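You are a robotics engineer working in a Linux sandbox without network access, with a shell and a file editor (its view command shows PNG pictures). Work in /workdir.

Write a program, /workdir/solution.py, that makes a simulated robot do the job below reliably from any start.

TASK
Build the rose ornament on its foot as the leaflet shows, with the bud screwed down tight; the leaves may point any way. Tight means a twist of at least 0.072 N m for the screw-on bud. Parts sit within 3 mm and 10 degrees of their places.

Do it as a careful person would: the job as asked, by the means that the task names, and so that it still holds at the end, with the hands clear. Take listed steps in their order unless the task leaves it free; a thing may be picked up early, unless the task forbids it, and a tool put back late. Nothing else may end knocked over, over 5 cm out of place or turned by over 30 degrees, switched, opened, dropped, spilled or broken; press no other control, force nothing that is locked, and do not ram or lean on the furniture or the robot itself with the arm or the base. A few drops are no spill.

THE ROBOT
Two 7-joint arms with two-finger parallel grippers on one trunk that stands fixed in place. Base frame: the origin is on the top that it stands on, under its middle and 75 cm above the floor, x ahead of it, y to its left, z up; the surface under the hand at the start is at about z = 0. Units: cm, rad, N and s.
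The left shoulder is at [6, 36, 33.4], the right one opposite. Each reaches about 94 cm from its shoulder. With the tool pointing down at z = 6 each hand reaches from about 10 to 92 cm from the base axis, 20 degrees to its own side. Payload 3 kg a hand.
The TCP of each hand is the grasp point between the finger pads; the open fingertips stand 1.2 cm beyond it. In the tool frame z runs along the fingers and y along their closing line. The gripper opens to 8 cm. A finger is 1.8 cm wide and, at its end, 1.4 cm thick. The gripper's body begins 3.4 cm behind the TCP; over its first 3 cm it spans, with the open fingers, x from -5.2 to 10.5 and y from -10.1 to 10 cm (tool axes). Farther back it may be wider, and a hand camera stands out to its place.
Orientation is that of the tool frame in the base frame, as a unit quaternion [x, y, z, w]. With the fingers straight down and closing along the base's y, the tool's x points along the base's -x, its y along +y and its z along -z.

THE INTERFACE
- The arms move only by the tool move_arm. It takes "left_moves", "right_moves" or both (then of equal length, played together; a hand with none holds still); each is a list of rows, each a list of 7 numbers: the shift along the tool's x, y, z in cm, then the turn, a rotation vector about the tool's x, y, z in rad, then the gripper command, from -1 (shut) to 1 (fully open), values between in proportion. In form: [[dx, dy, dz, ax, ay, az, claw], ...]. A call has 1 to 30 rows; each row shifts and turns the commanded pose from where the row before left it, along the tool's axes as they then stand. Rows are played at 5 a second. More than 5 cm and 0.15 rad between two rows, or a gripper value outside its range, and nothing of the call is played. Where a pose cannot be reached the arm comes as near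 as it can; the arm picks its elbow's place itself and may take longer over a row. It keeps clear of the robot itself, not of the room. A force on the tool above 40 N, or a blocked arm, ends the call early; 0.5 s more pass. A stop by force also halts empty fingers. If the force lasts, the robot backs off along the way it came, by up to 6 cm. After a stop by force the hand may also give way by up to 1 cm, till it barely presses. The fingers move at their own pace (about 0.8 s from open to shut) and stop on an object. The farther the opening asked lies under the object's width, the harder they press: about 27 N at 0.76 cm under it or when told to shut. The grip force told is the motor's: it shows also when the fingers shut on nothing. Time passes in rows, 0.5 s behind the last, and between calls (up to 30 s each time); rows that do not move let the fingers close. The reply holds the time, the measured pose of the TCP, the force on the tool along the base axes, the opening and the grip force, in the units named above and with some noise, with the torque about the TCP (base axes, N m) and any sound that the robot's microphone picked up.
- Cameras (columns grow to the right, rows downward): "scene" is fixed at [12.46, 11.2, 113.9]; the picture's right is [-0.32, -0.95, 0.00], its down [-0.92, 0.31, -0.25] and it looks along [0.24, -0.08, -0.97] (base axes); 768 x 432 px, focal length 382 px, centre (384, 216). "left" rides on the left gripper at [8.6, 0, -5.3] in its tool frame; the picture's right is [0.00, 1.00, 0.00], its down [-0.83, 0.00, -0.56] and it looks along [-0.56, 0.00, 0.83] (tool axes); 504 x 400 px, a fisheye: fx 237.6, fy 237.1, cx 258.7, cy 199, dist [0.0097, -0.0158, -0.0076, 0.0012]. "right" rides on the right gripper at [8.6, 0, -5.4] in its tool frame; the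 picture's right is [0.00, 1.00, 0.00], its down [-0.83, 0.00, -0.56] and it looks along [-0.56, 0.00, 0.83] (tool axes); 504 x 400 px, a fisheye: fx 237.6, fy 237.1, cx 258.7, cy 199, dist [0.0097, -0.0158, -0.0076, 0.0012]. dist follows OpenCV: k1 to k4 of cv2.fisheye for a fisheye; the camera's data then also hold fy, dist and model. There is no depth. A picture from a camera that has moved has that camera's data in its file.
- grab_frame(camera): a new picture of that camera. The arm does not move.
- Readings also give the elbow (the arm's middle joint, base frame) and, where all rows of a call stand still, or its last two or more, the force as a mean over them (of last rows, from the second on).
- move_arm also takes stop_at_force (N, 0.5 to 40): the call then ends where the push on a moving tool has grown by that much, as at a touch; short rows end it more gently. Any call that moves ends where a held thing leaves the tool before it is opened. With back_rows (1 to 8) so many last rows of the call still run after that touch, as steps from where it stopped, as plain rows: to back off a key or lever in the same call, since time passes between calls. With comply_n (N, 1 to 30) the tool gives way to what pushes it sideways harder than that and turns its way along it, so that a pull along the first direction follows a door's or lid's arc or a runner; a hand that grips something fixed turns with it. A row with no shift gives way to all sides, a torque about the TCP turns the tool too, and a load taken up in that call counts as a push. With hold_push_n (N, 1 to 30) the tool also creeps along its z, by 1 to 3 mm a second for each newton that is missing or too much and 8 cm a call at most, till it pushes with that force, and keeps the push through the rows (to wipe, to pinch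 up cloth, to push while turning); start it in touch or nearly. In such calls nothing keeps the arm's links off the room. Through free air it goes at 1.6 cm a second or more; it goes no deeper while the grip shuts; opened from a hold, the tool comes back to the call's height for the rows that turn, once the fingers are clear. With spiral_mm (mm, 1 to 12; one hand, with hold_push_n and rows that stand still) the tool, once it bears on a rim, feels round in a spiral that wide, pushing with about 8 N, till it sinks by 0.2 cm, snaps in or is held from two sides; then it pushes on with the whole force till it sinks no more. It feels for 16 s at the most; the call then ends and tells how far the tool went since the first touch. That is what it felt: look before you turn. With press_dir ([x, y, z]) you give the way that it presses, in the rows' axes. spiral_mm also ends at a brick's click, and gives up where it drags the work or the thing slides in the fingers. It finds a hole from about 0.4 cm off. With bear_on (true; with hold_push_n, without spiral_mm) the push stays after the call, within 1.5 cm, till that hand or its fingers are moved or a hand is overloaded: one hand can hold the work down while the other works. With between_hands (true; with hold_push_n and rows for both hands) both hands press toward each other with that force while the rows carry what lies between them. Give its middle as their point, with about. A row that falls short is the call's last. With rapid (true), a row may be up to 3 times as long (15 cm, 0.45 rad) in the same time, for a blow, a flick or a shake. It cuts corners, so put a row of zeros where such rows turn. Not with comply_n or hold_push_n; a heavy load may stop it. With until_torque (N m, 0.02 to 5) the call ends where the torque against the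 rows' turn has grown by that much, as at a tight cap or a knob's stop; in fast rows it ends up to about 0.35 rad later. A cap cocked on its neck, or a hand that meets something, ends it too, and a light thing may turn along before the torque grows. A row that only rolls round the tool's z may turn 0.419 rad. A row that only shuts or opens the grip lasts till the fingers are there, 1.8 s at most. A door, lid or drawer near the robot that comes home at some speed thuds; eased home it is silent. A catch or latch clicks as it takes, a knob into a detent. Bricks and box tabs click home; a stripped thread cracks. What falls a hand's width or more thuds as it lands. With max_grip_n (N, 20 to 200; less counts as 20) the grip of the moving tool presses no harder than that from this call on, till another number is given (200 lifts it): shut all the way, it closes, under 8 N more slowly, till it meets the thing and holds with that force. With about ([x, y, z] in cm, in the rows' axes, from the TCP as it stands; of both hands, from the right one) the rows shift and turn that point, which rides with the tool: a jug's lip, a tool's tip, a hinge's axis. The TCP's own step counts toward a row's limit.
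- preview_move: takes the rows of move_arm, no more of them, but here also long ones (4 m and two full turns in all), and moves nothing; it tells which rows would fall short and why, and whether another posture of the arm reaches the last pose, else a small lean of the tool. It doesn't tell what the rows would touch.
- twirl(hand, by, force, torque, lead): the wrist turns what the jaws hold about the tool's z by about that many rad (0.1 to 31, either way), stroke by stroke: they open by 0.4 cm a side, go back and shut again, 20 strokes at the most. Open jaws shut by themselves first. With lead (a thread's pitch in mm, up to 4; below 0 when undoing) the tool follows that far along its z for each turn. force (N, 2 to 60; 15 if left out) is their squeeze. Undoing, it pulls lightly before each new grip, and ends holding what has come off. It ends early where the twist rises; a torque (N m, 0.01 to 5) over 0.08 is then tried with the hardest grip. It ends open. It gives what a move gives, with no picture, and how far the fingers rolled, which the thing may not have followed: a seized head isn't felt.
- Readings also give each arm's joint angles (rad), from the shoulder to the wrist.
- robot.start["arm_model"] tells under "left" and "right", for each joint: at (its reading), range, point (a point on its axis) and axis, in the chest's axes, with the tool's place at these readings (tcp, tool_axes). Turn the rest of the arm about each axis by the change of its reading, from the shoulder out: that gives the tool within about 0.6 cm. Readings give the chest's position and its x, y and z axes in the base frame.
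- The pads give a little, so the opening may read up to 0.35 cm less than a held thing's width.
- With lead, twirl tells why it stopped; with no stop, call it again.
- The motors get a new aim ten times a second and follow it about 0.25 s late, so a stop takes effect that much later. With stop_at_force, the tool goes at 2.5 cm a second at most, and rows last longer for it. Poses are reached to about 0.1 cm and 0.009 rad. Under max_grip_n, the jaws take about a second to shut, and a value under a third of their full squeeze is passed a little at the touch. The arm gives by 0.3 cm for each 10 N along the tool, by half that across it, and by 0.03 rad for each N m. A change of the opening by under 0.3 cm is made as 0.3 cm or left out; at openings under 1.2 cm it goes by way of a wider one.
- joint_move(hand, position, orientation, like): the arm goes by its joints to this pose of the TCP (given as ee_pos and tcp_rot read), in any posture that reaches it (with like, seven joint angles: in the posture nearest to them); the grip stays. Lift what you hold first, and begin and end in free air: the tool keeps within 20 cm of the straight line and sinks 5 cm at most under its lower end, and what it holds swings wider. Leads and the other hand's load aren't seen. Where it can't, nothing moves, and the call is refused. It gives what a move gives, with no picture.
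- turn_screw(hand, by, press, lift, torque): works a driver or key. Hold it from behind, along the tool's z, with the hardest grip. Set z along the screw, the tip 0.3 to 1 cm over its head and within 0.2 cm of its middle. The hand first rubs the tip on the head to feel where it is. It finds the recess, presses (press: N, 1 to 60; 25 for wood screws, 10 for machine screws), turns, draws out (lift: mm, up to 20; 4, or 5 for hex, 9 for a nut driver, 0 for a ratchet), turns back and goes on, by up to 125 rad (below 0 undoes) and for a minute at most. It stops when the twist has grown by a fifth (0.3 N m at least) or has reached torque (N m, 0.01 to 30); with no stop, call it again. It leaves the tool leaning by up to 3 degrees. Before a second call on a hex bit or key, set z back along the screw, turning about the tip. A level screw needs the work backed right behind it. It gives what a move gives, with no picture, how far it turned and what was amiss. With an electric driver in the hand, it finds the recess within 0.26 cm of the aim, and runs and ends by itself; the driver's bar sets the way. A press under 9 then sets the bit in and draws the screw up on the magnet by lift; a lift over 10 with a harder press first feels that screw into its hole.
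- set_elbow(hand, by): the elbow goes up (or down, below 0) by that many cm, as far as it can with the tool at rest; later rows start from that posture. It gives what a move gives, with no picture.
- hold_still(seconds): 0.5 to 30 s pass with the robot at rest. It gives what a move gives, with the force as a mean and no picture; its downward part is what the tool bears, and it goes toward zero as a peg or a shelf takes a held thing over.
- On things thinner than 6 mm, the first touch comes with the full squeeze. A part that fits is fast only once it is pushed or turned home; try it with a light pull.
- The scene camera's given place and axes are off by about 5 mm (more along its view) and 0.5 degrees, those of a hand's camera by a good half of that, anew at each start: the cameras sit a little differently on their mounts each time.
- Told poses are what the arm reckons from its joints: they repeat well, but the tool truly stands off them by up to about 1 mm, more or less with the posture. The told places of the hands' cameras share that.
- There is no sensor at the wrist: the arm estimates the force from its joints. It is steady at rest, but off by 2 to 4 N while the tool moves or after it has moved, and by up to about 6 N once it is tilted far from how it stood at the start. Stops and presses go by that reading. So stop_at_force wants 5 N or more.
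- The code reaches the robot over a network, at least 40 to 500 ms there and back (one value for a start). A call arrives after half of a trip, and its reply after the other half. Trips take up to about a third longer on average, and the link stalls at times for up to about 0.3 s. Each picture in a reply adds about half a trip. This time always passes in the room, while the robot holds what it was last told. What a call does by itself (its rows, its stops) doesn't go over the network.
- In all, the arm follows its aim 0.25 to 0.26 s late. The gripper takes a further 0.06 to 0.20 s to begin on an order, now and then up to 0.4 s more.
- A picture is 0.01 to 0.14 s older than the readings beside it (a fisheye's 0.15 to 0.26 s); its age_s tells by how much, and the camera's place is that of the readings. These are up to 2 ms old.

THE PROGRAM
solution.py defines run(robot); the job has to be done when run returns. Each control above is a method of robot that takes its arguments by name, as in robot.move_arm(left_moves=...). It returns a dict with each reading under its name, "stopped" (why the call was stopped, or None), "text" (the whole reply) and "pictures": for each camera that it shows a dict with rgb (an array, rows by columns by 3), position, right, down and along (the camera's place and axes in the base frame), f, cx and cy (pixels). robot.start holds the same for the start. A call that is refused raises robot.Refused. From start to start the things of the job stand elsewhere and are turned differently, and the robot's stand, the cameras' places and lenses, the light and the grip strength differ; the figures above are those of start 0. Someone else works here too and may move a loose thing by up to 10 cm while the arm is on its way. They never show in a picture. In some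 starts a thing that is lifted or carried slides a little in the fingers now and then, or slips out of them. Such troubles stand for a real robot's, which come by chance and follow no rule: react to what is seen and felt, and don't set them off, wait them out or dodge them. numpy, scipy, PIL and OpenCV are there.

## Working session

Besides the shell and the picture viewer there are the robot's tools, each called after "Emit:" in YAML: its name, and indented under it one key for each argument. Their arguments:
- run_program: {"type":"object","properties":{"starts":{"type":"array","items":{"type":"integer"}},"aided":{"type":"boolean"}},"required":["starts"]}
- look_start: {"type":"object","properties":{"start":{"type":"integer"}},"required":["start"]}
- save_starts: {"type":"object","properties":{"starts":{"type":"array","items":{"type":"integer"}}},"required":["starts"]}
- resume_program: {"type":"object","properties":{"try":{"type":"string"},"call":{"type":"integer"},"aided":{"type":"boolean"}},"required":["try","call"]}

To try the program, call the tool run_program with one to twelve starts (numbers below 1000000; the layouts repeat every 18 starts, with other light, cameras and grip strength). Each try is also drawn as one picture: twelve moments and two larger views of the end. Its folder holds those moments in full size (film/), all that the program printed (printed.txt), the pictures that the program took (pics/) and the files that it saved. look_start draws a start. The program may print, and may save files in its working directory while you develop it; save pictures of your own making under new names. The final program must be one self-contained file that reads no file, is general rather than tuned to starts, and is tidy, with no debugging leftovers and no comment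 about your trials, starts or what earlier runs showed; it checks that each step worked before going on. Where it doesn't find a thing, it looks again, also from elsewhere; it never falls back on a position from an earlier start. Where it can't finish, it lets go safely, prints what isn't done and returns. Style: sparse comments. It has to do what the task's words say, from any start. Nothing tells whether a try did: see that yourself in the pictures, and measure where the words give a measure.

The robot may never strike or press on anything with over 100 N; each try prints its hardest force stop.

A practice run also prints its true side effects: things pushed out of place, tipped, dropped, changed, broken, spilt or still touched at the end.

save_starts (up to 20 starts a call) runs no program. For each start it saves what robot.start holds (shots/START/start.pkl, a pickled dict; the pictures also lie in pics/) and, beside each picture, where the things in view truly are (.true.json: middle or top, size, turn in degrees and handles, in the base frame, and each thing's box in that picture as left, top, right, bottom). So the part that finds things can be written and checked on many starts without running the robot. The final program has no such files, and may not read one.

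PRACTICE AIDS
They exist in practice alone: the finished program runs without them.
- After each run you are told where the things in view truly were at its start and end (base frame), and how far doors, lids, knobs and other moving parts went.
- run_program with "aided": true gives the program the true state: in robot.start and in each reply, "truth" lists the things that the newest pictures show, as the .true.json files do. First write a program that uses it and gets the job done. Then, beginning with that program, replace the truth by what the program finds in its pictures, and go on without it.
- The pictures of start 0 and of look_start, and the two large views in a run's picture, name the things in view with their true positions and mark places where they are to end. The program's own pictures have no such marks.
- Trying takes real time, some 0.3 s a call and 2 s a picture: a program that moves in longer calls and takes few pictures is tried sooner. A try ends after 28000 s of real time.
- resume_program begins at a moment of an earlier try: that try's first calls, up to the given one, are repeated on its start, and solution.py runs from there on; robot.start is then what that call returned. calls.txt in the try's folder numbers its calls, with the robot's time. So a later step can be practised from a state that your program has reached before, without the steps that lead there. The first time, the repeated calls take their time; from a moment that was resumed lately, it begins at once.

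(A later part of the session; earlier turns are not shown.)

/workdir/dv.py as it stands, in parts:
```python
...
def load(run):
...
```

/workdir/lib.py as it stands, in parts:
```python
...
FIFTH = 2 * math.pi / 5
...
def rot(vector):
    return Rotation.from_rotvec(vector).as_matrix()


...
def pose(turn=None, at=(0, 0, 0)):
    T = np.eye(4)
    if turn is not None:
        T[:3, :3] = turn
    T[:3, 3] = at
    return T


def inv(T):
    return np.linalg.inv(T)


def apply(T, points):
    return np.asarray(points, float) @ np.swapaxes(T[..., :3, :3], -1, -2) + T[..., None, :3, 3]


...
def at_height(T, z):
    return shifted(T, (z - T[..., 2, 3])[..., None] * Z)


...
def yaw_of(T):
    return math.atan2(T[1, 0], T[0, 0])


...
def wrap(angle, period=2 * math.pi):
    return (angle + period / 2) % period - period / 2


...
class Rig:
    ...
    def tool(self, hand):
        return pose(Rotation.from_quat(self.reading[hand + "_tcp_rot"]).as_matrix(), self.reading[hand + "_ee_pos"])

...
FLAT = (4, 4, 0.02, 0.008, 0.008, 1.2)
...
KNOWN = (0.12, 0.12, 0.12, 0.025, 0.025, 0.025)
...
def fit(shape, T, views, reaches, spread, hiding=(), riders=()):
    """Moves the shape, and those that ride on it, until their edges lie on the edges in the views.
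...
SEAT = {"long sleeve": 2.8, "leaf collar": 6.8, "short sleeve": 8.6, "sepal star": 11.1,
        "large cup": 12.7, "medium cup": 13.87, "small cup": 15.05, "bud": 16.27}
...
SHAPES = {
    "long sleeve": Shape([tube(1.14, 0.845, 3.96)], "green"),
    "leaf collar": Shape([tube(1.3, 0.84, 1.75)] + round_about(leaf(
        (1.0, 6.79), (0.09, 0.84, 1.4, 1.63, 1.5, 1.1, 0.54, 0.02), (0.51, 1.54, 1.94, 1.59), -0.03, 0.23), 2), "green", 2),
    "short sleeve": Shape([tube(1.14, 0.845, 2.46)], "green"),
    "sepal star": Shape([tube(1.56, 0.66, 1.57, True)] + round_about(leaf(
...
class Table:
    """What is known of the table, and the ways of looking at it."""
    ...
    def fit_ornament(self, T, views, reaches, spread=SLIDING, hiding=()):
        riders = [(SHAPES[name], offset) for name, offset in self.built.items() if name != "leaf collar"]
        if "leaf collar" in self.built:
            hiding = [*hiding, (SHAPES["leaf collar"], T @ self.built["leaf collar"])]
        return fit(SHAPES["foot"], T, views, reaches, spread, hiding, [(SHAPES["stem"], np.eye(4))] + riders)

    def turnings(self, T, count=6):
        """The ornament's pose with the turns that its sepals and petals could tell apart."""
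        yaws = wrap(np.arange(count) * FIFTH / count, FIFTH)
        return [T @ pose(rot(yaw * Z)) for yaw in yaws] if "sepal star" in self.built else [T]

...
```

View /workdir/m0.png

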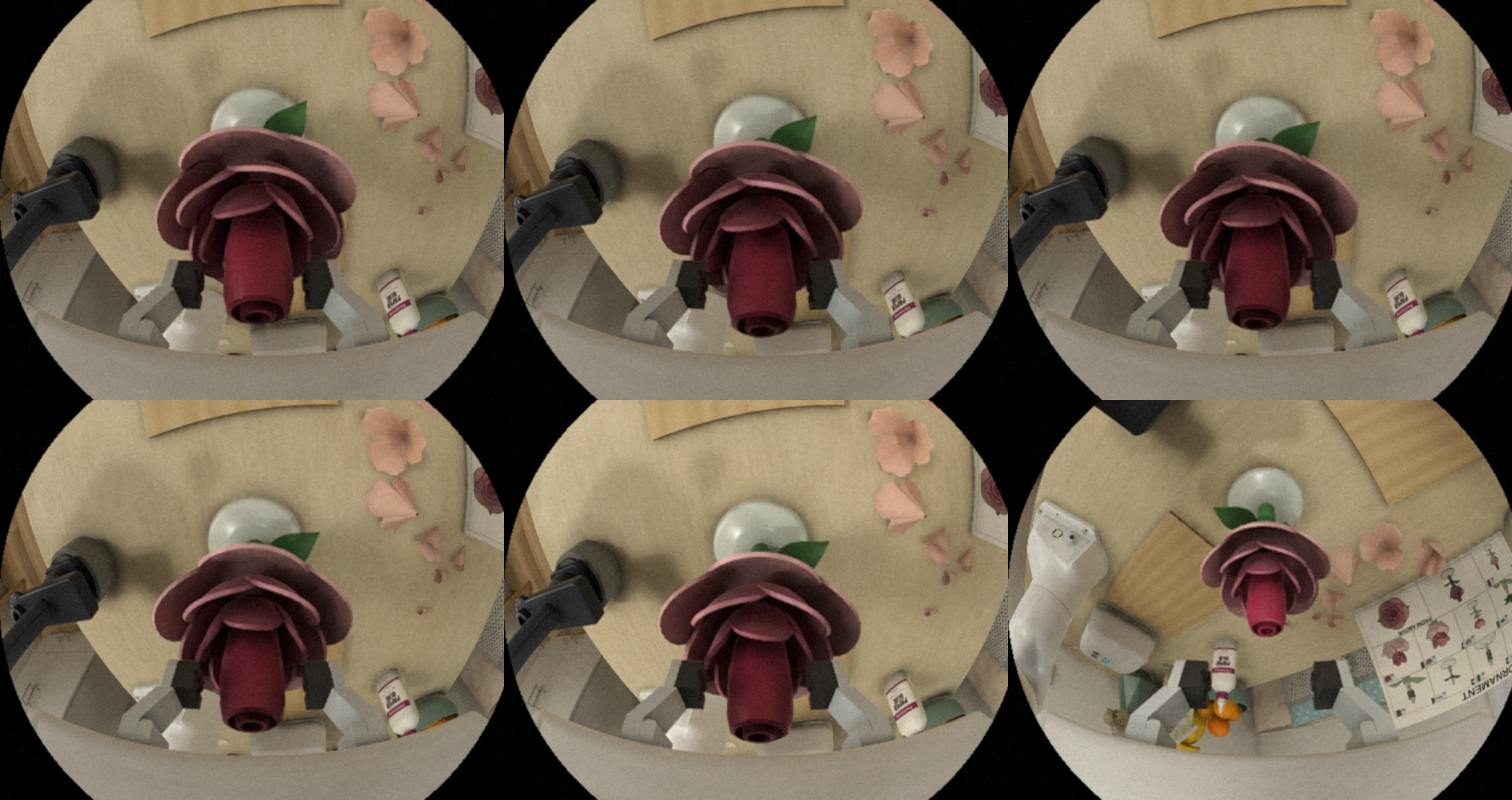

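```bash
cd /workdir && export OMP_NUM_THREADS=1; cat tt.py; cat > t98.py <<'E'
import sys
from dv import *
for run in sys.argv[1:]:
    V,F=load(run); t=Table.__new__(Table); t.built={}
    ids=[i for i,d in enumerate(V) if d['who'].startswith('tighten')]
    foot=[T for who,n,T,i,sc in F if n=='foot' and 'foot_shift' in who and max(i)<ids[0]][-1]
    t.foot=pose(rot(yaw_of(foot)*Z),foot[:3,3]*[1,1,0]); best={}
    for who,name,T,i,sc in F:
        if who.startswith('on_stem') and max(i)<ids[0] and sc>0.6: t.built[name]=at_height(pose(rot((wrap(yaw_of(T)-yaw_of(t.foot),FIFTH)*0 if name!='leaf collar' else yaw_of(T)-yaw_of(t.foot))*Z)),SEAT[name])
    out=[]
    for i in ids:
        v=V[i]['view']; tr=V[i]['truth']
        T,sc=max((t.fit_ornament(U,[v],(7,4,3,2),FLAT) for U in t.turnings(t.foot,12)),key=second)
        t.foot=pose(rot(yaw_of(T)*Z),T[:3,3]*[1,1,0])
        e=(T[:3,3]-tr['foot']['centre'])*[1,1,0]; o=apply(inv(v.tool),np.array([tr['bud']['centre']]))[0]
        out.append('%+.1f,%+.1f/%+.0f/%.2f(%+.1f)'%(*(e@v.tool[:3,:3])[:2],wrap(math.degrees(yaw_of(T))-18-tr['large cup']['yaw'],72),sc,o[0]))
    print(run[-3:],' '.join(out))
E
(python3 t98.py 053_start203 053_start211 053_start199 053_start200 053_start201 053_start202 > /tmp/a &  python3 t98.py 053_start204 053_start205 053_start206 053_start208 053_start213 053_start215 > /tmp/b; wait; cat /tmp/a /tmp/b); python3 dv.py 053_start200 48 77 100 v56
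```

```text
import pickle,glob,sys
import lib
for d in sorted(sum((glob.glob('runs/%s*'%a) for a in sys.argv[1:]),[])):
    V,F=pickle.load(open(d+'/dev.pkl','rb'))
    out=[]; f0=None
    for v in V:
        t=v['truth']
        if 'bud' in t and 'foot' in t and t['bud']['foot_top_z'][0]>16 and t['bud']['foot_top_z'][0]<17.2:
            e=(t['bud']['foot_top_z'][0], (t['bud']['yaw']-t['foot']['yaw'])%360, t['foot']['yaw'])
            if not out or out[-1]!=e: out.append(e)
    t=V[-1]['truth']
    z={n:t[n]['centre'][2] for n in lib.SEAT if n in t}
    want=dict(zip(lib.SEAT,(4.8,7.8,9.8,11.9,14.95,16.1,17.1,19.4)))
    bad={n:z.get(n) for n in want if abs(z.get(n,0)-want[n])>0.11}
    print(d,'turned past 6:', None if len(out)<2 else (out[0][1]-out[-1][1])%360, 'foot turned', None if len(out)<2 else lib.wrap(out[-1][2]-out[0][2],360), 'bad', bad)
203 +0.0,-0.1/-0/0.74(-0.1) +0.0,-0.1/+1/0.74(-0.1) -0.0,-0.1/+0/0.72(-0.1) +0.0,-0.1/+0/0.74(-0.3) -0.0,-0.1/-0/0.73(-0.3) -0.0,-0.1/+1/0.74(-0.4) -0.1,-0.1/-0/0.70(-0.6) -0.0,-0.1/-0/0.71(-0.9) +0.1,-0.1/+0/0.72(-1.1) +0.1,-0.1/-0/0.72(-1.4)
211 +0.1,+0.0/+0/0.75(-0.1) +0.1,+0.0/-0/0.77(-0.1) +0.1,+0.1/-0/0.78(-0.1) +0.0,+0.1/+0/0.78(-0.1) +0.1,+0.1/+0/0.78(-0.2) +0.0,+0.1/+0/0.79(-0.1) +0.1,+0.1/+0/0.78(-0.1) +0.1,+0.1/+0/0.79(-0.1) +0.1,+0.1/-0/0.78(-0.1) +0.1,+0.0/-1/0.77(-0.4) +0.1,+0.0/+0/0.75(-0.4) +0.0,+0.0/+0/0.78(-0.4) +0.1,+0.0/-0/0.76(-0.4) +0.1,+0.0/+0/0.78(-0.7)
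199 +0.0,+0.1/-0/0.82(+0.1) +0.0,+0.1/-0/0.82(+0.1) +0.0,+0.0/-1/0.82(+0.1) -0.0,+0.1/-0/0.81(+0.2) -0.0,+0.1/-0/0.80(+0.1) -0.0,+0.0/-0/0.82(+0.1) -0.0,+0.1/-0/0.79(+0.1) -0.0,-0.0/-0/0.79(+0.1) -0.0,+0.0/-0/0.80(+0.2) -0.0,+0.0/-0/0.79(+0.3) -0.0,+0.0/-1/0.80(+0.3) -0.1,+0.1/-0/0.81(+0.4) -0.0,+0.0/+0/0.82(+0.4) -0.0,+0.0/-0/0.81(+0.4) +0.0,+0.1/-0/0.80(+0.5)
200 -0.0,-0.1/-0/0.73(+0.0) -0.1,-0.1/-0/0.69(+0.1) -0.1,-0.0/+0/0.73(+0.2) -0.1,+0.0/-0/0.73(+0.1) -0.1,-0.0/-0/0.79(+0.1) -0.1,-0.0/-1/0.78(+0.1) -0.1,-0.1/-1/0.74(+0.1) -0.1,-0.1/+0/0.75(+0.1) -0.1,-0.1/-0/0.77(+0.1) -0.0,-0.1/-0/0.79(-0.0) -0.1,-0.1/-0/0.75(-0.1) -0.1,-0.0/-0/0.74(-0.2)
201 -0.1,-0.0/-1/0.71(+0.0) -0.1,-0.0/-1/0.72(+0.0) -0.1,+0.0/-1/0.72(+0.0) -0.0,-0.0/-1/0.75(+0.0) -0.1,+0.0/-1/0.73(-0.0) +0.0,-0.0/-1/0.74(+0.0) +0.0,-0.0/-0/0.71(-0.1) -0.1,+0.0/-1/0.74(-0.1) +0.0,-0.0/-1/0.72(-0.3) -0.0,+0.1/-1/0.69(-0.4) -0.0,+0.0/-1/0.72(-0.6)
202 +0.1,+0.0/-1/0.81(-0.1) +0.1,+0.1/-1/0.80(-0.1) +0.1,+0.0/-1/0.80(-0.1) +0.1,+0.1/-0/0.79(-0.2) +0.1,+0.0/-1/0.79(-0.1) +0.1,+0.0/-0/0.79(-0.1) +0.1,+0.0/-1/0.79(-0.1) +0.0,+0.0/-1/0.79(-0.1) +0.0,+0.0/-1/0.79(-0.2) +0.0,+0.1/-1/0.81(-0.3) +0.0,+0.1/-1/0.81(-0.5)
204 -0.0,-0.1/-0/0.76(+0.0) -0.0,-0.0/-1/0.75(+0.0) -0.1,-0.1/-0/0.76(+0.0) -0.1,-0.1/+1/0.75(+0.1) -0.1,+0.0/-0/0.76(+0.1) +0.0,-0.1/+0/0.79(-0.0) +0.0,-0.1/-0/0.78(-0.0) +0.0,-0.1/-0/0.79(-0.0) +0.0,-0.1/-0/0.80(-0.1) -0.0,-0.1/-0/0.78(-0.1) -0.1,-0.0/+0/0.79(-0.0) -0.0,-0.1/+0/0.79(-0.2) +0.0,-0.0/-0/0.79(-0.2)
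205 -0.0,-0.0/+0/0.81(+0.0) -0.1,-0.1/+0/0.78(+0.1) -0.1,-0.0/+0/0.80(+0.1) +0.0,-0.1/+0/0.80(-0.1) -0.0,-0.1/+0/0.78(-0.0) +0.0,-0.1/+0/0.79(-0.1) -0.0,-0.1/-0/0.80(-0.0) -0.0,-0.1/-0/0.79(-0.1) -0.0,-0.1/+0/0.80(-0.4) +0.0,-0.0/+0/0.81(-0.5) -0.0,-0.1/-0/0.79(-0.7)
206 -0.0,-0.1/+1/0.81(+0.0) -0.0,-0.1/+0/0.82(-0.0) -0.0,-0.1/+0/0.81(-0.0) +0.1,-0.1/+1/0.83(-0.0) +0.1,-0.1/+1/0.83(-0.1) +0.1,-0.1/+0/0.84(-0.0) +0.1,-0.1/+0/0.83(-0.1) +0.1,-0.1/-0/0.82(-0.1) +0.0,-0.1/-0/0.83(-0.1) +0.0,-0.1/+0/0.84(-0.1) +0.1,-0.1/-0/0.83(-0.0) +0.0,-0.1/+1/0.83(-0.0) +0.1,-0.1/+0/0.84(-0.4)
208 +0.1,+0.1/+0/0.79(-0.1) +0.1,+0.1/+0/0.80(-0.1) +0.1,+0.1/+0/0.82(-0.1) +0.1,+0.1/-1/0.82(-0.1) +0.1,+0.1/+0/0.81(-0.2) +0.1,+0.1/+0/0.81(-0.1) +0.0,+0.1/+0/0.82(-0.1) +0.1,-0.0/+0/0.81(-0.2) +0.1,+0.1/-0/0.81(-0.5) +0.1,+0.1/+0/0.80(-0.3) +0.1,+0.1/-0/0.80(-0.4) +0.1,+0.1/+0/0.81(-0.5) +0.1,+0.1/-0/0.80(-0.6)
213 +0.0,-0.1/+1/0.75(-0.0) +0.0,-0.1/+0/0.74(-0.1) -0.0,-0.1/+0/0.74(-0.1) -0.1,-0.1/+0/0.73(-0.1) +0.0,-0.1/+0/0.76(-0.2) +0.0,-0.2/-0/0.74(-0.2) +0.0,-0.1/+1/0.75(-0.3) +0.0,-0.1/-0/0.77(-0.4) +0.0,-0.1/+0/0.75(-0.4) -0.0,-0.1/+1/0.75(-0.7)
215 +0.0,+0.0/-0/0.79(-0.2) +0.0,+0.1/-0/0.80(-0.3) +0.1,-0.1/-0/0.77(-0.3) +0.1,-0.0/+0/0.80(-0.3) +0.1,-0.0/-0/0.79(-0.2) +0.1,-0.0/-0/0.80(-0.3) +0.1,+0.1/-1/0.78(-0.3) +0.1,+0.1/+0/0.80(-0.2) +0.1,+0.0/-1/0.80(-0.3) +0.1,+0.0/-1/0.80(-0.5) +0.0,+0.0/-0/0.80(-0.5)
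```

View /workdir/m0.png

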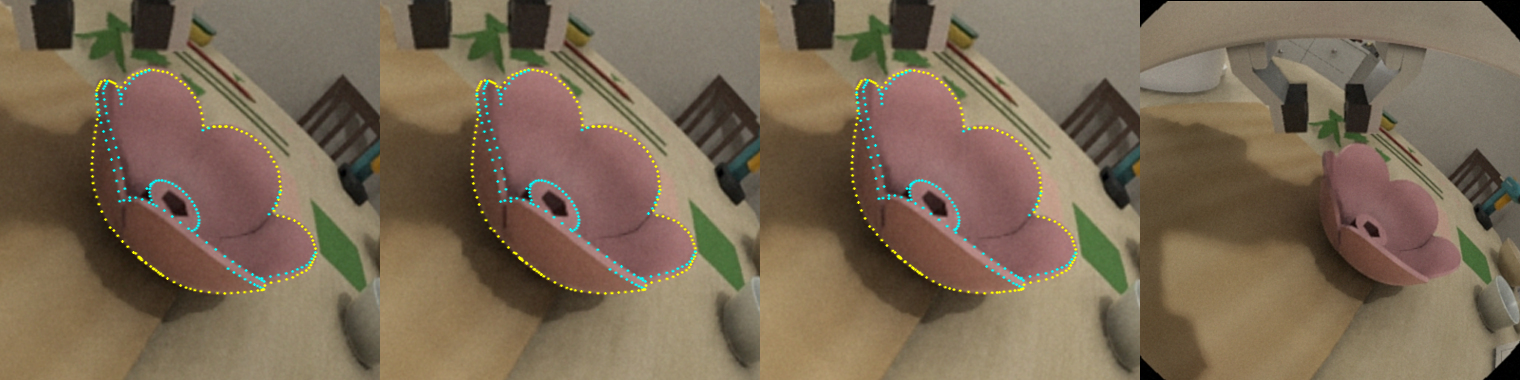

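```bash
cd /workdir && export OMP_NUM_THREADS=1; cat > t99.py <<'E'
import sys,glob
from dv import *
# all confirm fits with a low score, refitted
for run in sys.argv[1:]:
  for d in sorted(glob.glob('runs/%s*'%run)):
    log=open(d+'/log.txt').read()
    import re
    low=[(int(a),float(b),c) for a,b,c in re.findall(r'fit#(\d+) confirm<grip [a-z ]+ v\[\d+\] (0\.[0-5]\d) (.*)',log)]
    low=[l for l in low if l[1]>0]
    if not low: continue
    V,F=load(d.split('/')[1])
    for k,sc,rest in low:
        who,name,T,ids,_=F[k]; v=V[ids[0]]['view']
        U,s2=fit(SHAPES[name],T,[v],(8,5,3,2,2),KNOWN)
        U3,s3=fit(SHAPES[name],T,[v],(8,5,3,2,2),(0.3,0.3,0.12,0.01,0.01,0.1))
        print(d[5:],k,name,sc,rest[:60],'| known %.2f'%s2,U[:3,3]-T[:3,3],'| z-loose %.2f'%s3,U3[:3,3]-T[:3,3])
E
python3 t99.py 048 052 053
```

```text
048_start153 46 medium cup 0.02 moved 0.11/1.2 err [ 3.16 -2.96  0.02] tilt 0/0 dyaw -1 | known 0.03 [0.01 0.01 0.01] | z-loose 0.03 [0.04 0.03 0.  ]
048_start158 48 medium cup 0.23 moved 0.11/1.4 err [-3.4  -4.86  0.02] tilt 0/0 dyaw -1 | known 0.26 [ 0.02 -0.01  0.01] | z-loose 0.24 [ 0.04 -0.02  0.  ]
048_start159 33 short sleeve 0.01 moved 0.02/0.0 err [-6.85 -3.62 -0.07] tilt 0/0 | known 0.02 [-0.  0.  0.] | z-loose 0.02 [-0.01 -0.   -0.  ]
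052_start177 134 bud 0.32 moved 0.11/0.5 err [ 0.12 -0.17 -0.18] tilt 90/100 | known 0.31 [0. 0. 0.] | z-loose 0.49 [0.07 0.49 0.02]
052_start179 35 short sleeve 0.59 moved 0.05/0.1 err [0.05 0.08 0.17] tilt 83/90 | known 0.59 [0. 0. 0.] | z-loose 0.60 [0.   0.01 0.  ]
053_start200 48 large cup 0.36 moved 0.17/0.2 err [-0.07  0.23  0.  ] tilt 0/0 dyaw -0 | known 0.51 [-0.01  0.01  0.06] | z-loose 0.51 [-0.02 -0.05  0.07]
053_start200 77 large cup 0.37 moved 0.15/0.3 err [-0.07  0.22  0.  ] tilt 0/0 dyaw -0 | known 0.82 [-0.01 -0.    0.06] | z-loose 0.83 [-0.02 -0.06  0.07]
053_start200 100 large cup 0.34 moved 0.27/0.6 err [-0.06  0.23  0.  ] tilt 0/0 dyaw -1 | known 0.51 [-0.    0.01  0.06] | z-loose 0.50 [-0.02 -0.05  0.07]
053_start208 45 large cup 0.58 moved 0.07/0.2 err [-0.04  0.13 -0.  ] tilt 0/0 dyaw 0 | known 0.64 [-0.02 -0.01  0.03] | z-loose 0.64 [-0.01 -0.03  0.04]
053_start213 133 bud 0.5 moved 0.54/4.9 err [ 0.3  -0.   -0.18] tilt 90/100 | known 0.51 [0.01 0.04 0.02] | z-loose 0.65 [0.01 0.19 0.  ]
053_start215 69 bud 0.55 moved 0.19/0.1 err [ 0.19  0.11 -0.08] tilt 86/89 | known 0.67 [ 0.    0.01 -0.03] | z-loose 0.65 [ 0.03 -0.   -0.06]
```

```bash
cd /workdir && f() { sed -n $2p runs/053_start$1/log.txt | grep -v "find_foot\|measure_foot" | sed 's/stopped in row \([0-9]*\).*/stop row \1/' | cut -c1-180; echo; }; f 208 160,180; f 213 30,60; f 204 76,86; grep -n "^thread\|^add\|^on_stem" runs/053_start201/log.txt | cut -c1-80 | head -12
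```

```text
add ['bud']  t=0 call 393 cpu 114
   fit#126 best_rest<inspect bud v[75, 76] 0.85 moved 0.54/8.4 err [ 0.05 -0.13  0.1 ] tilt 97/87
   fit#127 inspect<add bud v[75, 76] 0.82 moved 0.07/0.3 err [-0.02  0.07  0.11] tilt 83/87
shift ['bud']  t=0 call 403 cpu 116
plan_shift ['bud']  t=0 call 403 cpu 116
  -> left sweep rest [30.87 36.94  1.62] axis [ 0.36 -0.93 -0.  ]
take bud: left kind sweep sweep 0.4/0.48 lift [ 3.6  -1.75 13.74] q [ 0.61  1.09  0.84  1.42 -0.7   0.27 -3.33]
   fit#128 confirm<grip bud v[77] 0.69 moved 0.07/1.2 err [-0.02  0.03  0.11] tilt 83/87
  call 415 move_arm play<jaws<grip<take [ 26.16 -43.86   2.7 ] F[2.4, 2.9, 0.8] M[-0.01, -0.06, -0.24] w2.86  []
Trouble: the bud does not sit in the hand as it should
recover []  t=0 call 424 cpu 185
  call 430 move_arm play<line<feel<set_down [ 26.11 -43.95   2.75] F[2.1, 1.1, 1.7] M[0.15, -0.09, -0.01] w2.79 stop row 9
survey []  t=919 call 432 cpu 186

   fit#17 on_stem<locate leaf collar v[22] 0.25 moved 0.01/12.1 err [ 0.05 -0.06 -0.01] tilt 0/0
   fit#18 on_stem<locate leaf collar v[22] 0.17 moved 0.01/0.3 err [ 0.05 -0.06 -0.01] tilt 0/0
   fit#19 on_stem<locate leaf collar v[22] 0.13 moved 0.01/0.3 err [ 0.05 -0.06 -0.02] tilt 0/0
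   fit#20 on_stem<locate leaf collar v[22] 0.11 moved 0.01/1.2 err [ 0.04 -0.06 -0.03] tilt 0/0
   fit#21 on_stem<locate leaf collar v[22] 0.12 moved 0.01/0.5 err [ 0.05 -0.06 -0.02] tilt 0/0
add ['short sleeve']  t=0 call 117 cpu 38
   fit#22 best_rest<inspect short sleeve v[23, 24] 0.90 moved 0.35/6.6 err [-0.03 -0.08 -0.07] tilt 0/0
   fit#23 best_rest<inspect short sleeve v[23, 24] 0.52 moved 0.83/28.5 err [-0.21 -0.27 -0.77] tilt 95/0
   fit#24 best_rest<inspect short sleeve v[23, 24] 0.53 moved 0.75/17.4 err [-0.2  -0.13 -0.58] tilt 81/0
   fit#25 best_rest<inspect short sleeve v[23, 24] 0.53 moved 0.60/20.2 err [-0.2  -0.08 -0.48] tilt 78/0
   fit#26 best_rest<inspect short sleeve v[23, 24] 0.56 moved 0.91/2.9 err [-0.21 -0.37 -1.06] tilt 90/0
take short sleeve: left kind (1.9, 25) sweep 0.0/0.00 lift [ 7.21  5.39 10.1 ] q [1.12 0.95 0.   1.06 0.44 1.27 1.17]
  call 133 move_arm play<line<feel<grip [ 25.34 -40.3    6.16] F[0.7, 1.2, 2.2] M[-0.36, -0.28, -0.04] w3.81 stop row 28
   fit#27 confirm<grip short sleeve v[25] 0.83 moved 0.07/0.0 err [ 0.01 -0.02 -0.07] tilt 0/0
Trouble: the left hand did not get there: it fell short
recover []  t=309 call 138 cpu 41
survey []  t=314 call 141 cpu 41
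add ['short sleeve']  t=0 call 184 cpu 55
   fit#32 best_rest<inspect short sleeve v[37, 38] 0.92 moved 0.31/1.9 err [ 0.01 -0.08 -0.07] tilt 0/0
   fit#33 best_rest<inspect short sleeve v[37, 38] 0.58 moved 0.99/13.5 err [-0.21 -0.46 -1.06] tilt 90/0
   fit#34 best_rest<inspect short sleeve v[37, 38] 0.44 moved 0.96/4.4 err [-0.33 -0.38 -1.06] tilt 90/0
   fit#35 best_rest<inspect short sleeve v[37, 38] 0.43 moved 0.75/7.1 err [-0.21 -0.37 -0.76] tilt 84/0
   fit#36 best_rest<inspect short sleeve v[37, 38] 0.61 moved 0.97/6.5 err [-0.29 -0.38 -1.06] tilt 90/0
shift ['short sleeve']  t=0 call 191 cpu 58
plan_shift ['short sleeve']  t=0 call 191 cpu 58
  -> left sweep rest [ 42. -24.   0.] axis [0. 0. 1.]
take short sleeve: left kind sweep sweep 0.2/0.28 lift [ 3.87 -1.02 15.1 ] q [ 1.17  1.01  0.01  0.84  0.48  1.27 -0.94]

   fit#46 best_rest<inspect medium cup v[41, 42] 0.90 moved 0.14/0.8 err [-0.02  0.07 -0.  ] tilt 16/16 dyaw 1
   fit#47 best_rest<inspect medium cup v[41, 42] 0.90 moved 0.27/23.8 err [-0.02  0.07 -0.01] tilt 16/16 dyaw 1
   fit#48 best_rest<inspect medium cup v[41, 42] 0.30 moved 1.09/19.9 err [0.02 0.04 2.86] tilt 157/16 dyaw -17
   fit#49 best_rest<inspect medium cup v[41, 42] 0.39 moved 0.73/5.7 err [0.13 0.05 2.76] tilt 172/16 dyaw 7
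   fit#50 best_rest<inspect medium cup v[41, 42] 0.32 moved 1.10/18.6 err [-0.04 -0.13  2.85] tilt 161/16 dyaw 28
take medium cup: right kind (-1, 0) sweep 0.0/0.00 lift [ 0.    0.   10.54] q [-0.31 -0.28 -0.    2.77  0.39  0.94 -0.18]
   fit#51 confirm<grip medium cup v[43] 0.85 moved 0.04/0.1 err [ 0.01  0.09 -0.01] tilt 16/16 dyaw 1
  call 241 move_arm play<line<feel<grip [ 38.13 -41.27   7.07] F[-0.2, 0.6, 0.9] M[0.05, -0.08, 0.05] w1.73 stop row 5
  call 242 move_arm play<line<feel<grip [ 38.1  -41.3    6.96] F[0.8, -0.9, -2.0] M[0.14, -0.03, 0.01] w1.73 stop row 3
Trouble: the fingers can't get round the medium cup
recover []  t=480 call 242 cpu 59

6:add ['long sleeve']  t=0 call 43 cpu 26
13:thread ['left', 'long sleeve']  t=149 call 72 cpu 35
14:on_stem ['long sleeve']  t=164 call 77 cpu 35
17:add ['leaf collar']  t=0 call 81 cpu 36
25:thread ['left', 'leaf collar']  t=212 call 104 cpu 41
83:on_stem ['leaf collar']  t=555 call 417 cpu 61
142:add ['leaf collar']  t=0 call 485 cpu 145
155:add ['leaf collar']  t=763 call 503 cpu 159
161:thread ['right', 'leaf collar']  t=816 call 532 cpu 164
162:on_stem ['leaf collar']  t=826 call 536 cpu 164
173:add ['short sleeve']  t=0 call 540 cpu 165
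183:thread ['left', 'short sleeve']  t=897 call 568 cpu 171
```

```bash
cd /workdir; ls; wc -l src/*.py; grep -n "def \|^class " lib.py
```

```text
__pycache__
ba.py
ba1.pkl
ba_init.pkl
ba_init.py
base.py
bound.pkl
buds.pkl
buds2.pkl
build_data.py
close.pkl
cr.py
data.py
dv.py
e1.py
e2.py
e3.py
e4.py
e40.py
e41.py
e42.py
e43.py
e44.py
e5.py
e6.py
ed.py
k_job_v1.bak
lg.sh
lg2.sh
lib.py
lib_old.py
lv.sh
m0.png
m1.png
m2.png
mk.sh
pics
rb.py
runs
shapes0.py
shots
solution.py
src
src_033
src_042
src_048
src_051
start0
t1.py
t10.py
t11.py
t12.py
t13.py
t14.py
t15.py
t16.py
t17.py
t18.py
t19.py
t2.py
t20.py
t21.py
t22.py
t23.py
t24.py
t25.py
t26.py
t27.py
t28.py
t29.py
t3.py
t30.py
t31.py
t32.py
t33.py
t34.py
t35.py
t36.py
t37.py
t38.py
t39.py
t4.py
t40.py
t41.py
t42.py
t43.py
t44.py
t45.py
t46.py
t47.py
t48.py
t49.py
t5.py
t50.py
t51.py
t52.py
t53.py
t54.py
t55.py
t56.py
t57.py
t58.py
t59.py
t6.py
t60.py
t61.py
t62.py
t63.py
t64.py
t65.py
t66.py
t67.py
t68.py
t7.py
t70.py
t71.py
t72.py
t73.py
t74.py
t8.py
t80.py
t81.py
t82.py
t9.py
t90.py
t91.py
t92.py
t93.py
t94.py
t95.py
t96.py
t97.py
t98.py
t99.py
t_bud0.py
t_close.py
t_col.py
t_end.py
t_find.py
t_fing.py
t_fit0.py
t_kin.py
t_ov.py
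t_plan.py
t_rank.py
t_show.py
t_stem0.py
t_sv.py
t_yaw.py
truth.py
truths.txt
tt.py
unused.py
viz.py
x_arm.py
x_base.py
x_data.py
x_dev.py
x_drop.py
x_flip.py
x_hand.py
x_look.py
x_p1.py
x_phys.py
x_phys2.py
x_prev.py
x_probe.py
x_ref.py
x_res.py
x_rest.py
x_screw.py
x_tight.py
x_tol.py
x_watch.py
x_wedge.py
   112 src/a_geo.py
   105 src/b_kin.py
   126 src/c_cam.py
   222 src/d_rig.py
   157 src/e_shape.py
   236 src/f_fit.py
    32 src/g_parts.py
   132 src/h_survey.py
   144 src/i_grasp.py
   255 src/j_table.py
   618 src/k_job.py
  2139 total
27:def other(hand):
31:def unit(v):
36:def rot(vector):
40:def rotvec(matrix):
44:def pose(turn=None, at=(0, 0, 0)):
52:def inv(T):
56:def apply(T, points):
60:def shifted(T, by):
66:def backed(tool, by):
70:def at_height(T, z):
74:def frame(z, y):
81:def heading(angle):
85:def yaw_of(T):
89:def angle_between(a, b):
93:def wrap(angle, period=2 * math.pi):
97:def gap(A, B):
101:def blend(A, B, share):
106:def spiral(step, count):
111:def lattice(x, y, z, step):
119:class Arm:
122:    def __init__(self, start, hand):
135:    def _balls(self):
154:    def links(self, q):
167:    def tool_at(self, q):
170:    def balls(self, q):
174:    def slack(self, q):
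179:    def solve(self, goals, q, rounds=45, relax=True):
202:    def postures(self, goals):
215:    def strain(self, q):
220:def tints(rgb):
225:def commonest(values):
233:def ramp(values, low, high):
237:def sample(image, pixels):
251:def finger_boxes(opening):
259:def told_pose(picture):
263:class View:
266:    def __init__(self, picture, tool, opening, camera, table_tint):
278:    def eye(self):
281:    def _spread(self, theta):
285:    def project(self, points):
292:    def rays(self, pixels):
301:    def framed(self, pixels):
305:    def sees(self, points, margin=0.12):
317:    def mask(self, colour):
332:    def open_pixels(self):
338:    def depth_of(self, points):
349:def joint_span(a, b):
354:class Trouble(Exception):
358:class Rig:
361:    def __init__(self, robot):
372:    def tool(self, hand):
375:    def joints(self, hand):
378:    def opening(self, hand):
381:    def view(self, hand, reply):
384:    def pause(self):
387:    def look(self, hand):
391:    def calibrate(self, hand, views):
401:    def play(self, hand, rows, **options):
409:    def rows(self, hand, way, step):
421:    def line(self, hand, *way, step=3.0, **options):
427:    def jaws(self, hand, opening, **options):
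432:    def roll(self, hand, angle):
438:    def clearance(self, hand, q, beside=None, near_work=False):
447:        def between(a, ra, b, rb):
462:    def working_room(self, hand, q):
465:    def follow(self, hand, q, way):
474:    def stops(self, hand, ends):
486:    def route(self, hand, goal, barred=()):
491:        def clear(q):
495:        def free(a, b):
519:    def rest(self, hand, roll=None):
522:    def swing(self, hand, q):
529:    def reach(self, hand, goal):
544:    def travel(self, hand, goal):
548:    def resting(self, hand):
551:    def use(self, hand):
556:    def aim(self, hand, target, eye, ahead):
560:    def effort(self, hand, q, least=0.5):
571:def lathe(profile, sides=20, bore=None):
587:def tube(outer, inner, height, keyed=False):
591:def leaf(reach, widths, heights, sag, thickness):
601:def wall(curve, t):
609:def petal(curve, outline, cupping, spiral, thickness):
621:def round_about(patch, count, start=0.0):
625:class Shape:
628:    def __init__(self, patches, colour, fold=0):
668:    def marks_on(self, points):
671:    def meets(self, T, eye, rays):
675:    def depth(self, eye, rays):
690:    def edges(self, view, T, inner, hiding=()):
736:def find_edges(view, colour, pixels, normals, contrast, reach):
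761:def nudged(T, about, by):
768:def fit(shape, T, views, reaches, spread, hiding=(), riders=()):
805:def colour_match(shape, T, views, hiding=()):
816:def levelled(shape, T, floor, steep=0.7):
824:def settle(shape, T, views, reaches, hiding=()):
826:    def judged(start, spread, handicap):
836:def between_fingers(shape, T, view):
838:    def judged(spread, reaches, x=0, z=0, swing=0):
853:def mount_from_pads(views):
876:def stem_yaw(views, foot, low):
905:def rings_shown(T, view):
917:def end_for_end(T):
921:def right_way(T, views):
926:def edge_field(view, known):
938:def search(shape, centre, views, known):
961:def cup_shape(curve, phase):
996:def lying_ways(name):
1013:def middle_of(name, T):
1017:def doubts(refuted, name, T):
1022:def best_rest(name, T, views, reaches, hiding=()):
1030:class Survey:
1033:    def __init__(self, views):
1044:    def guesses(self, name):
1078:    def nearest_views(self, point, count=4):
1082:    def find(self, names, hiding, refuted):
1097:    def uneven(self):
1106:    def clutter(self, known):
1137:def hand_gaps(tool, opening, points):
1147:def hand_gap(tools, opening, points):
1152:def crowding(tools, opening, solids, clutter):
1162:def hand_points(opening):
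1167:def hand_bottom(tools, opening):
1173:def round_grasps(ways, turns, opening, width):
1179:def petal_pinches(name, lean, phase, shy):
1189:def blade_pinches():
1199:def sepal_pairs():
1208:def sweeps(name, T, count=40000):
1227:def touches(count=30000):
1263:def plain_grasps(name):
1274:class Table:
1277:    def __init__(self, rig):
1284:    def ornament(self):
1290:    def bodies(self, without=None):
1293:    def points(self, without=None):
1296:    def solids(self, without):
1302:    def around(self, name, T):
1306:    def refresh(self, *more):
1309:    def on_axis(self, z):
1312:    def top(self):
1315:    def from_stem(self, name, T):
1318:    def free_places(self, without):
1333:    def survey(self):
1362:    def fit_ornament(self, T, views, reaches, spread=SLIDING, hiding=()):
1368:    def turnings(self, T, count=6):
1373:    def yaw_shown(self, view):
1377:    def find_foot(self, survey):
1387:    def measure_foot(self):
1404:    def foot_shift(self, view, hiding=()):
1410:    def track_foot(self, view, hiding=()):
1416:    def lookout(self, target, distances, elevations, apart, bearing):
1438:    def glance(self, target, distances, elevations, apart=(), bearing=None):
1448:    def inspect(self, name):
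1478:    def confirm(self, name, T, view, either_way):
1490:    def stranded(self, name):
1494:    def on_stem(self, name):
1534:class Job:
1537:    def __init__(self, robot):
1545:    def go(self, hand, *way, **options):
1550:    def feel(self, hand, goal, step=0.3):
1560:    def leave(self, hand):
1565:    def way_off(self, name, tools, opening):
1571:    def placings(self, name, G, opening):
1589:    def over(self, seats, G):
1594:    def plan_place(self, hand, name, G, placings):
1609:    def roomy(self, name, T, grasps, around):
1624:    def mistrust(self, tool):
1627:    def lifts(self, T):
1636:    def reachings(self, T, options, around):
1656:    def pickings(self, name, T, grasps, most=None):
1663:    def fingertips(self, point, around):
1670:    def plan_drag(self, name, T):
1701:    def plan_pick(self, name, T):
1719:    def plan_shift(self, name, T):
1749:    def plan_handover(self, name, giver, G):
1761:        def handy(hand, tools):
1783:    def grip(self, name, T, pick, either_way=False):
1806:    def take(self, name, T, pick, rest=None):
1824:    def hand_over(self, name, giver, G):
1840:    def in_hand(self, hand, name, G, view=None):
1848:    def let_go(self, hand, opening=None):
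1852:    def set_down(self, hand, goal):
1863:    def drag(self, name, T):
1881:    def shift(self, name, T):
1892:    def sight(self, hand, name, G):
1906:    def put_on(self, name, pick, G):
1931:    def thread(self, hand, name, turn, G, lowest):
1963:    def stand(self, hand, turn, G):
1980:    def add(self, name):
1994:    def take_off(self, name):
2001:    def locate(self, name):
2009:    def screw(self):
2051:    def tighten(self, hand, tool):
2066:    def recover(self):
2083:    def step(self, name):
2098:    def run(self):
2121:    def withdraw(self):
2126:    def give_up(self):
2138:def run(robot):
```

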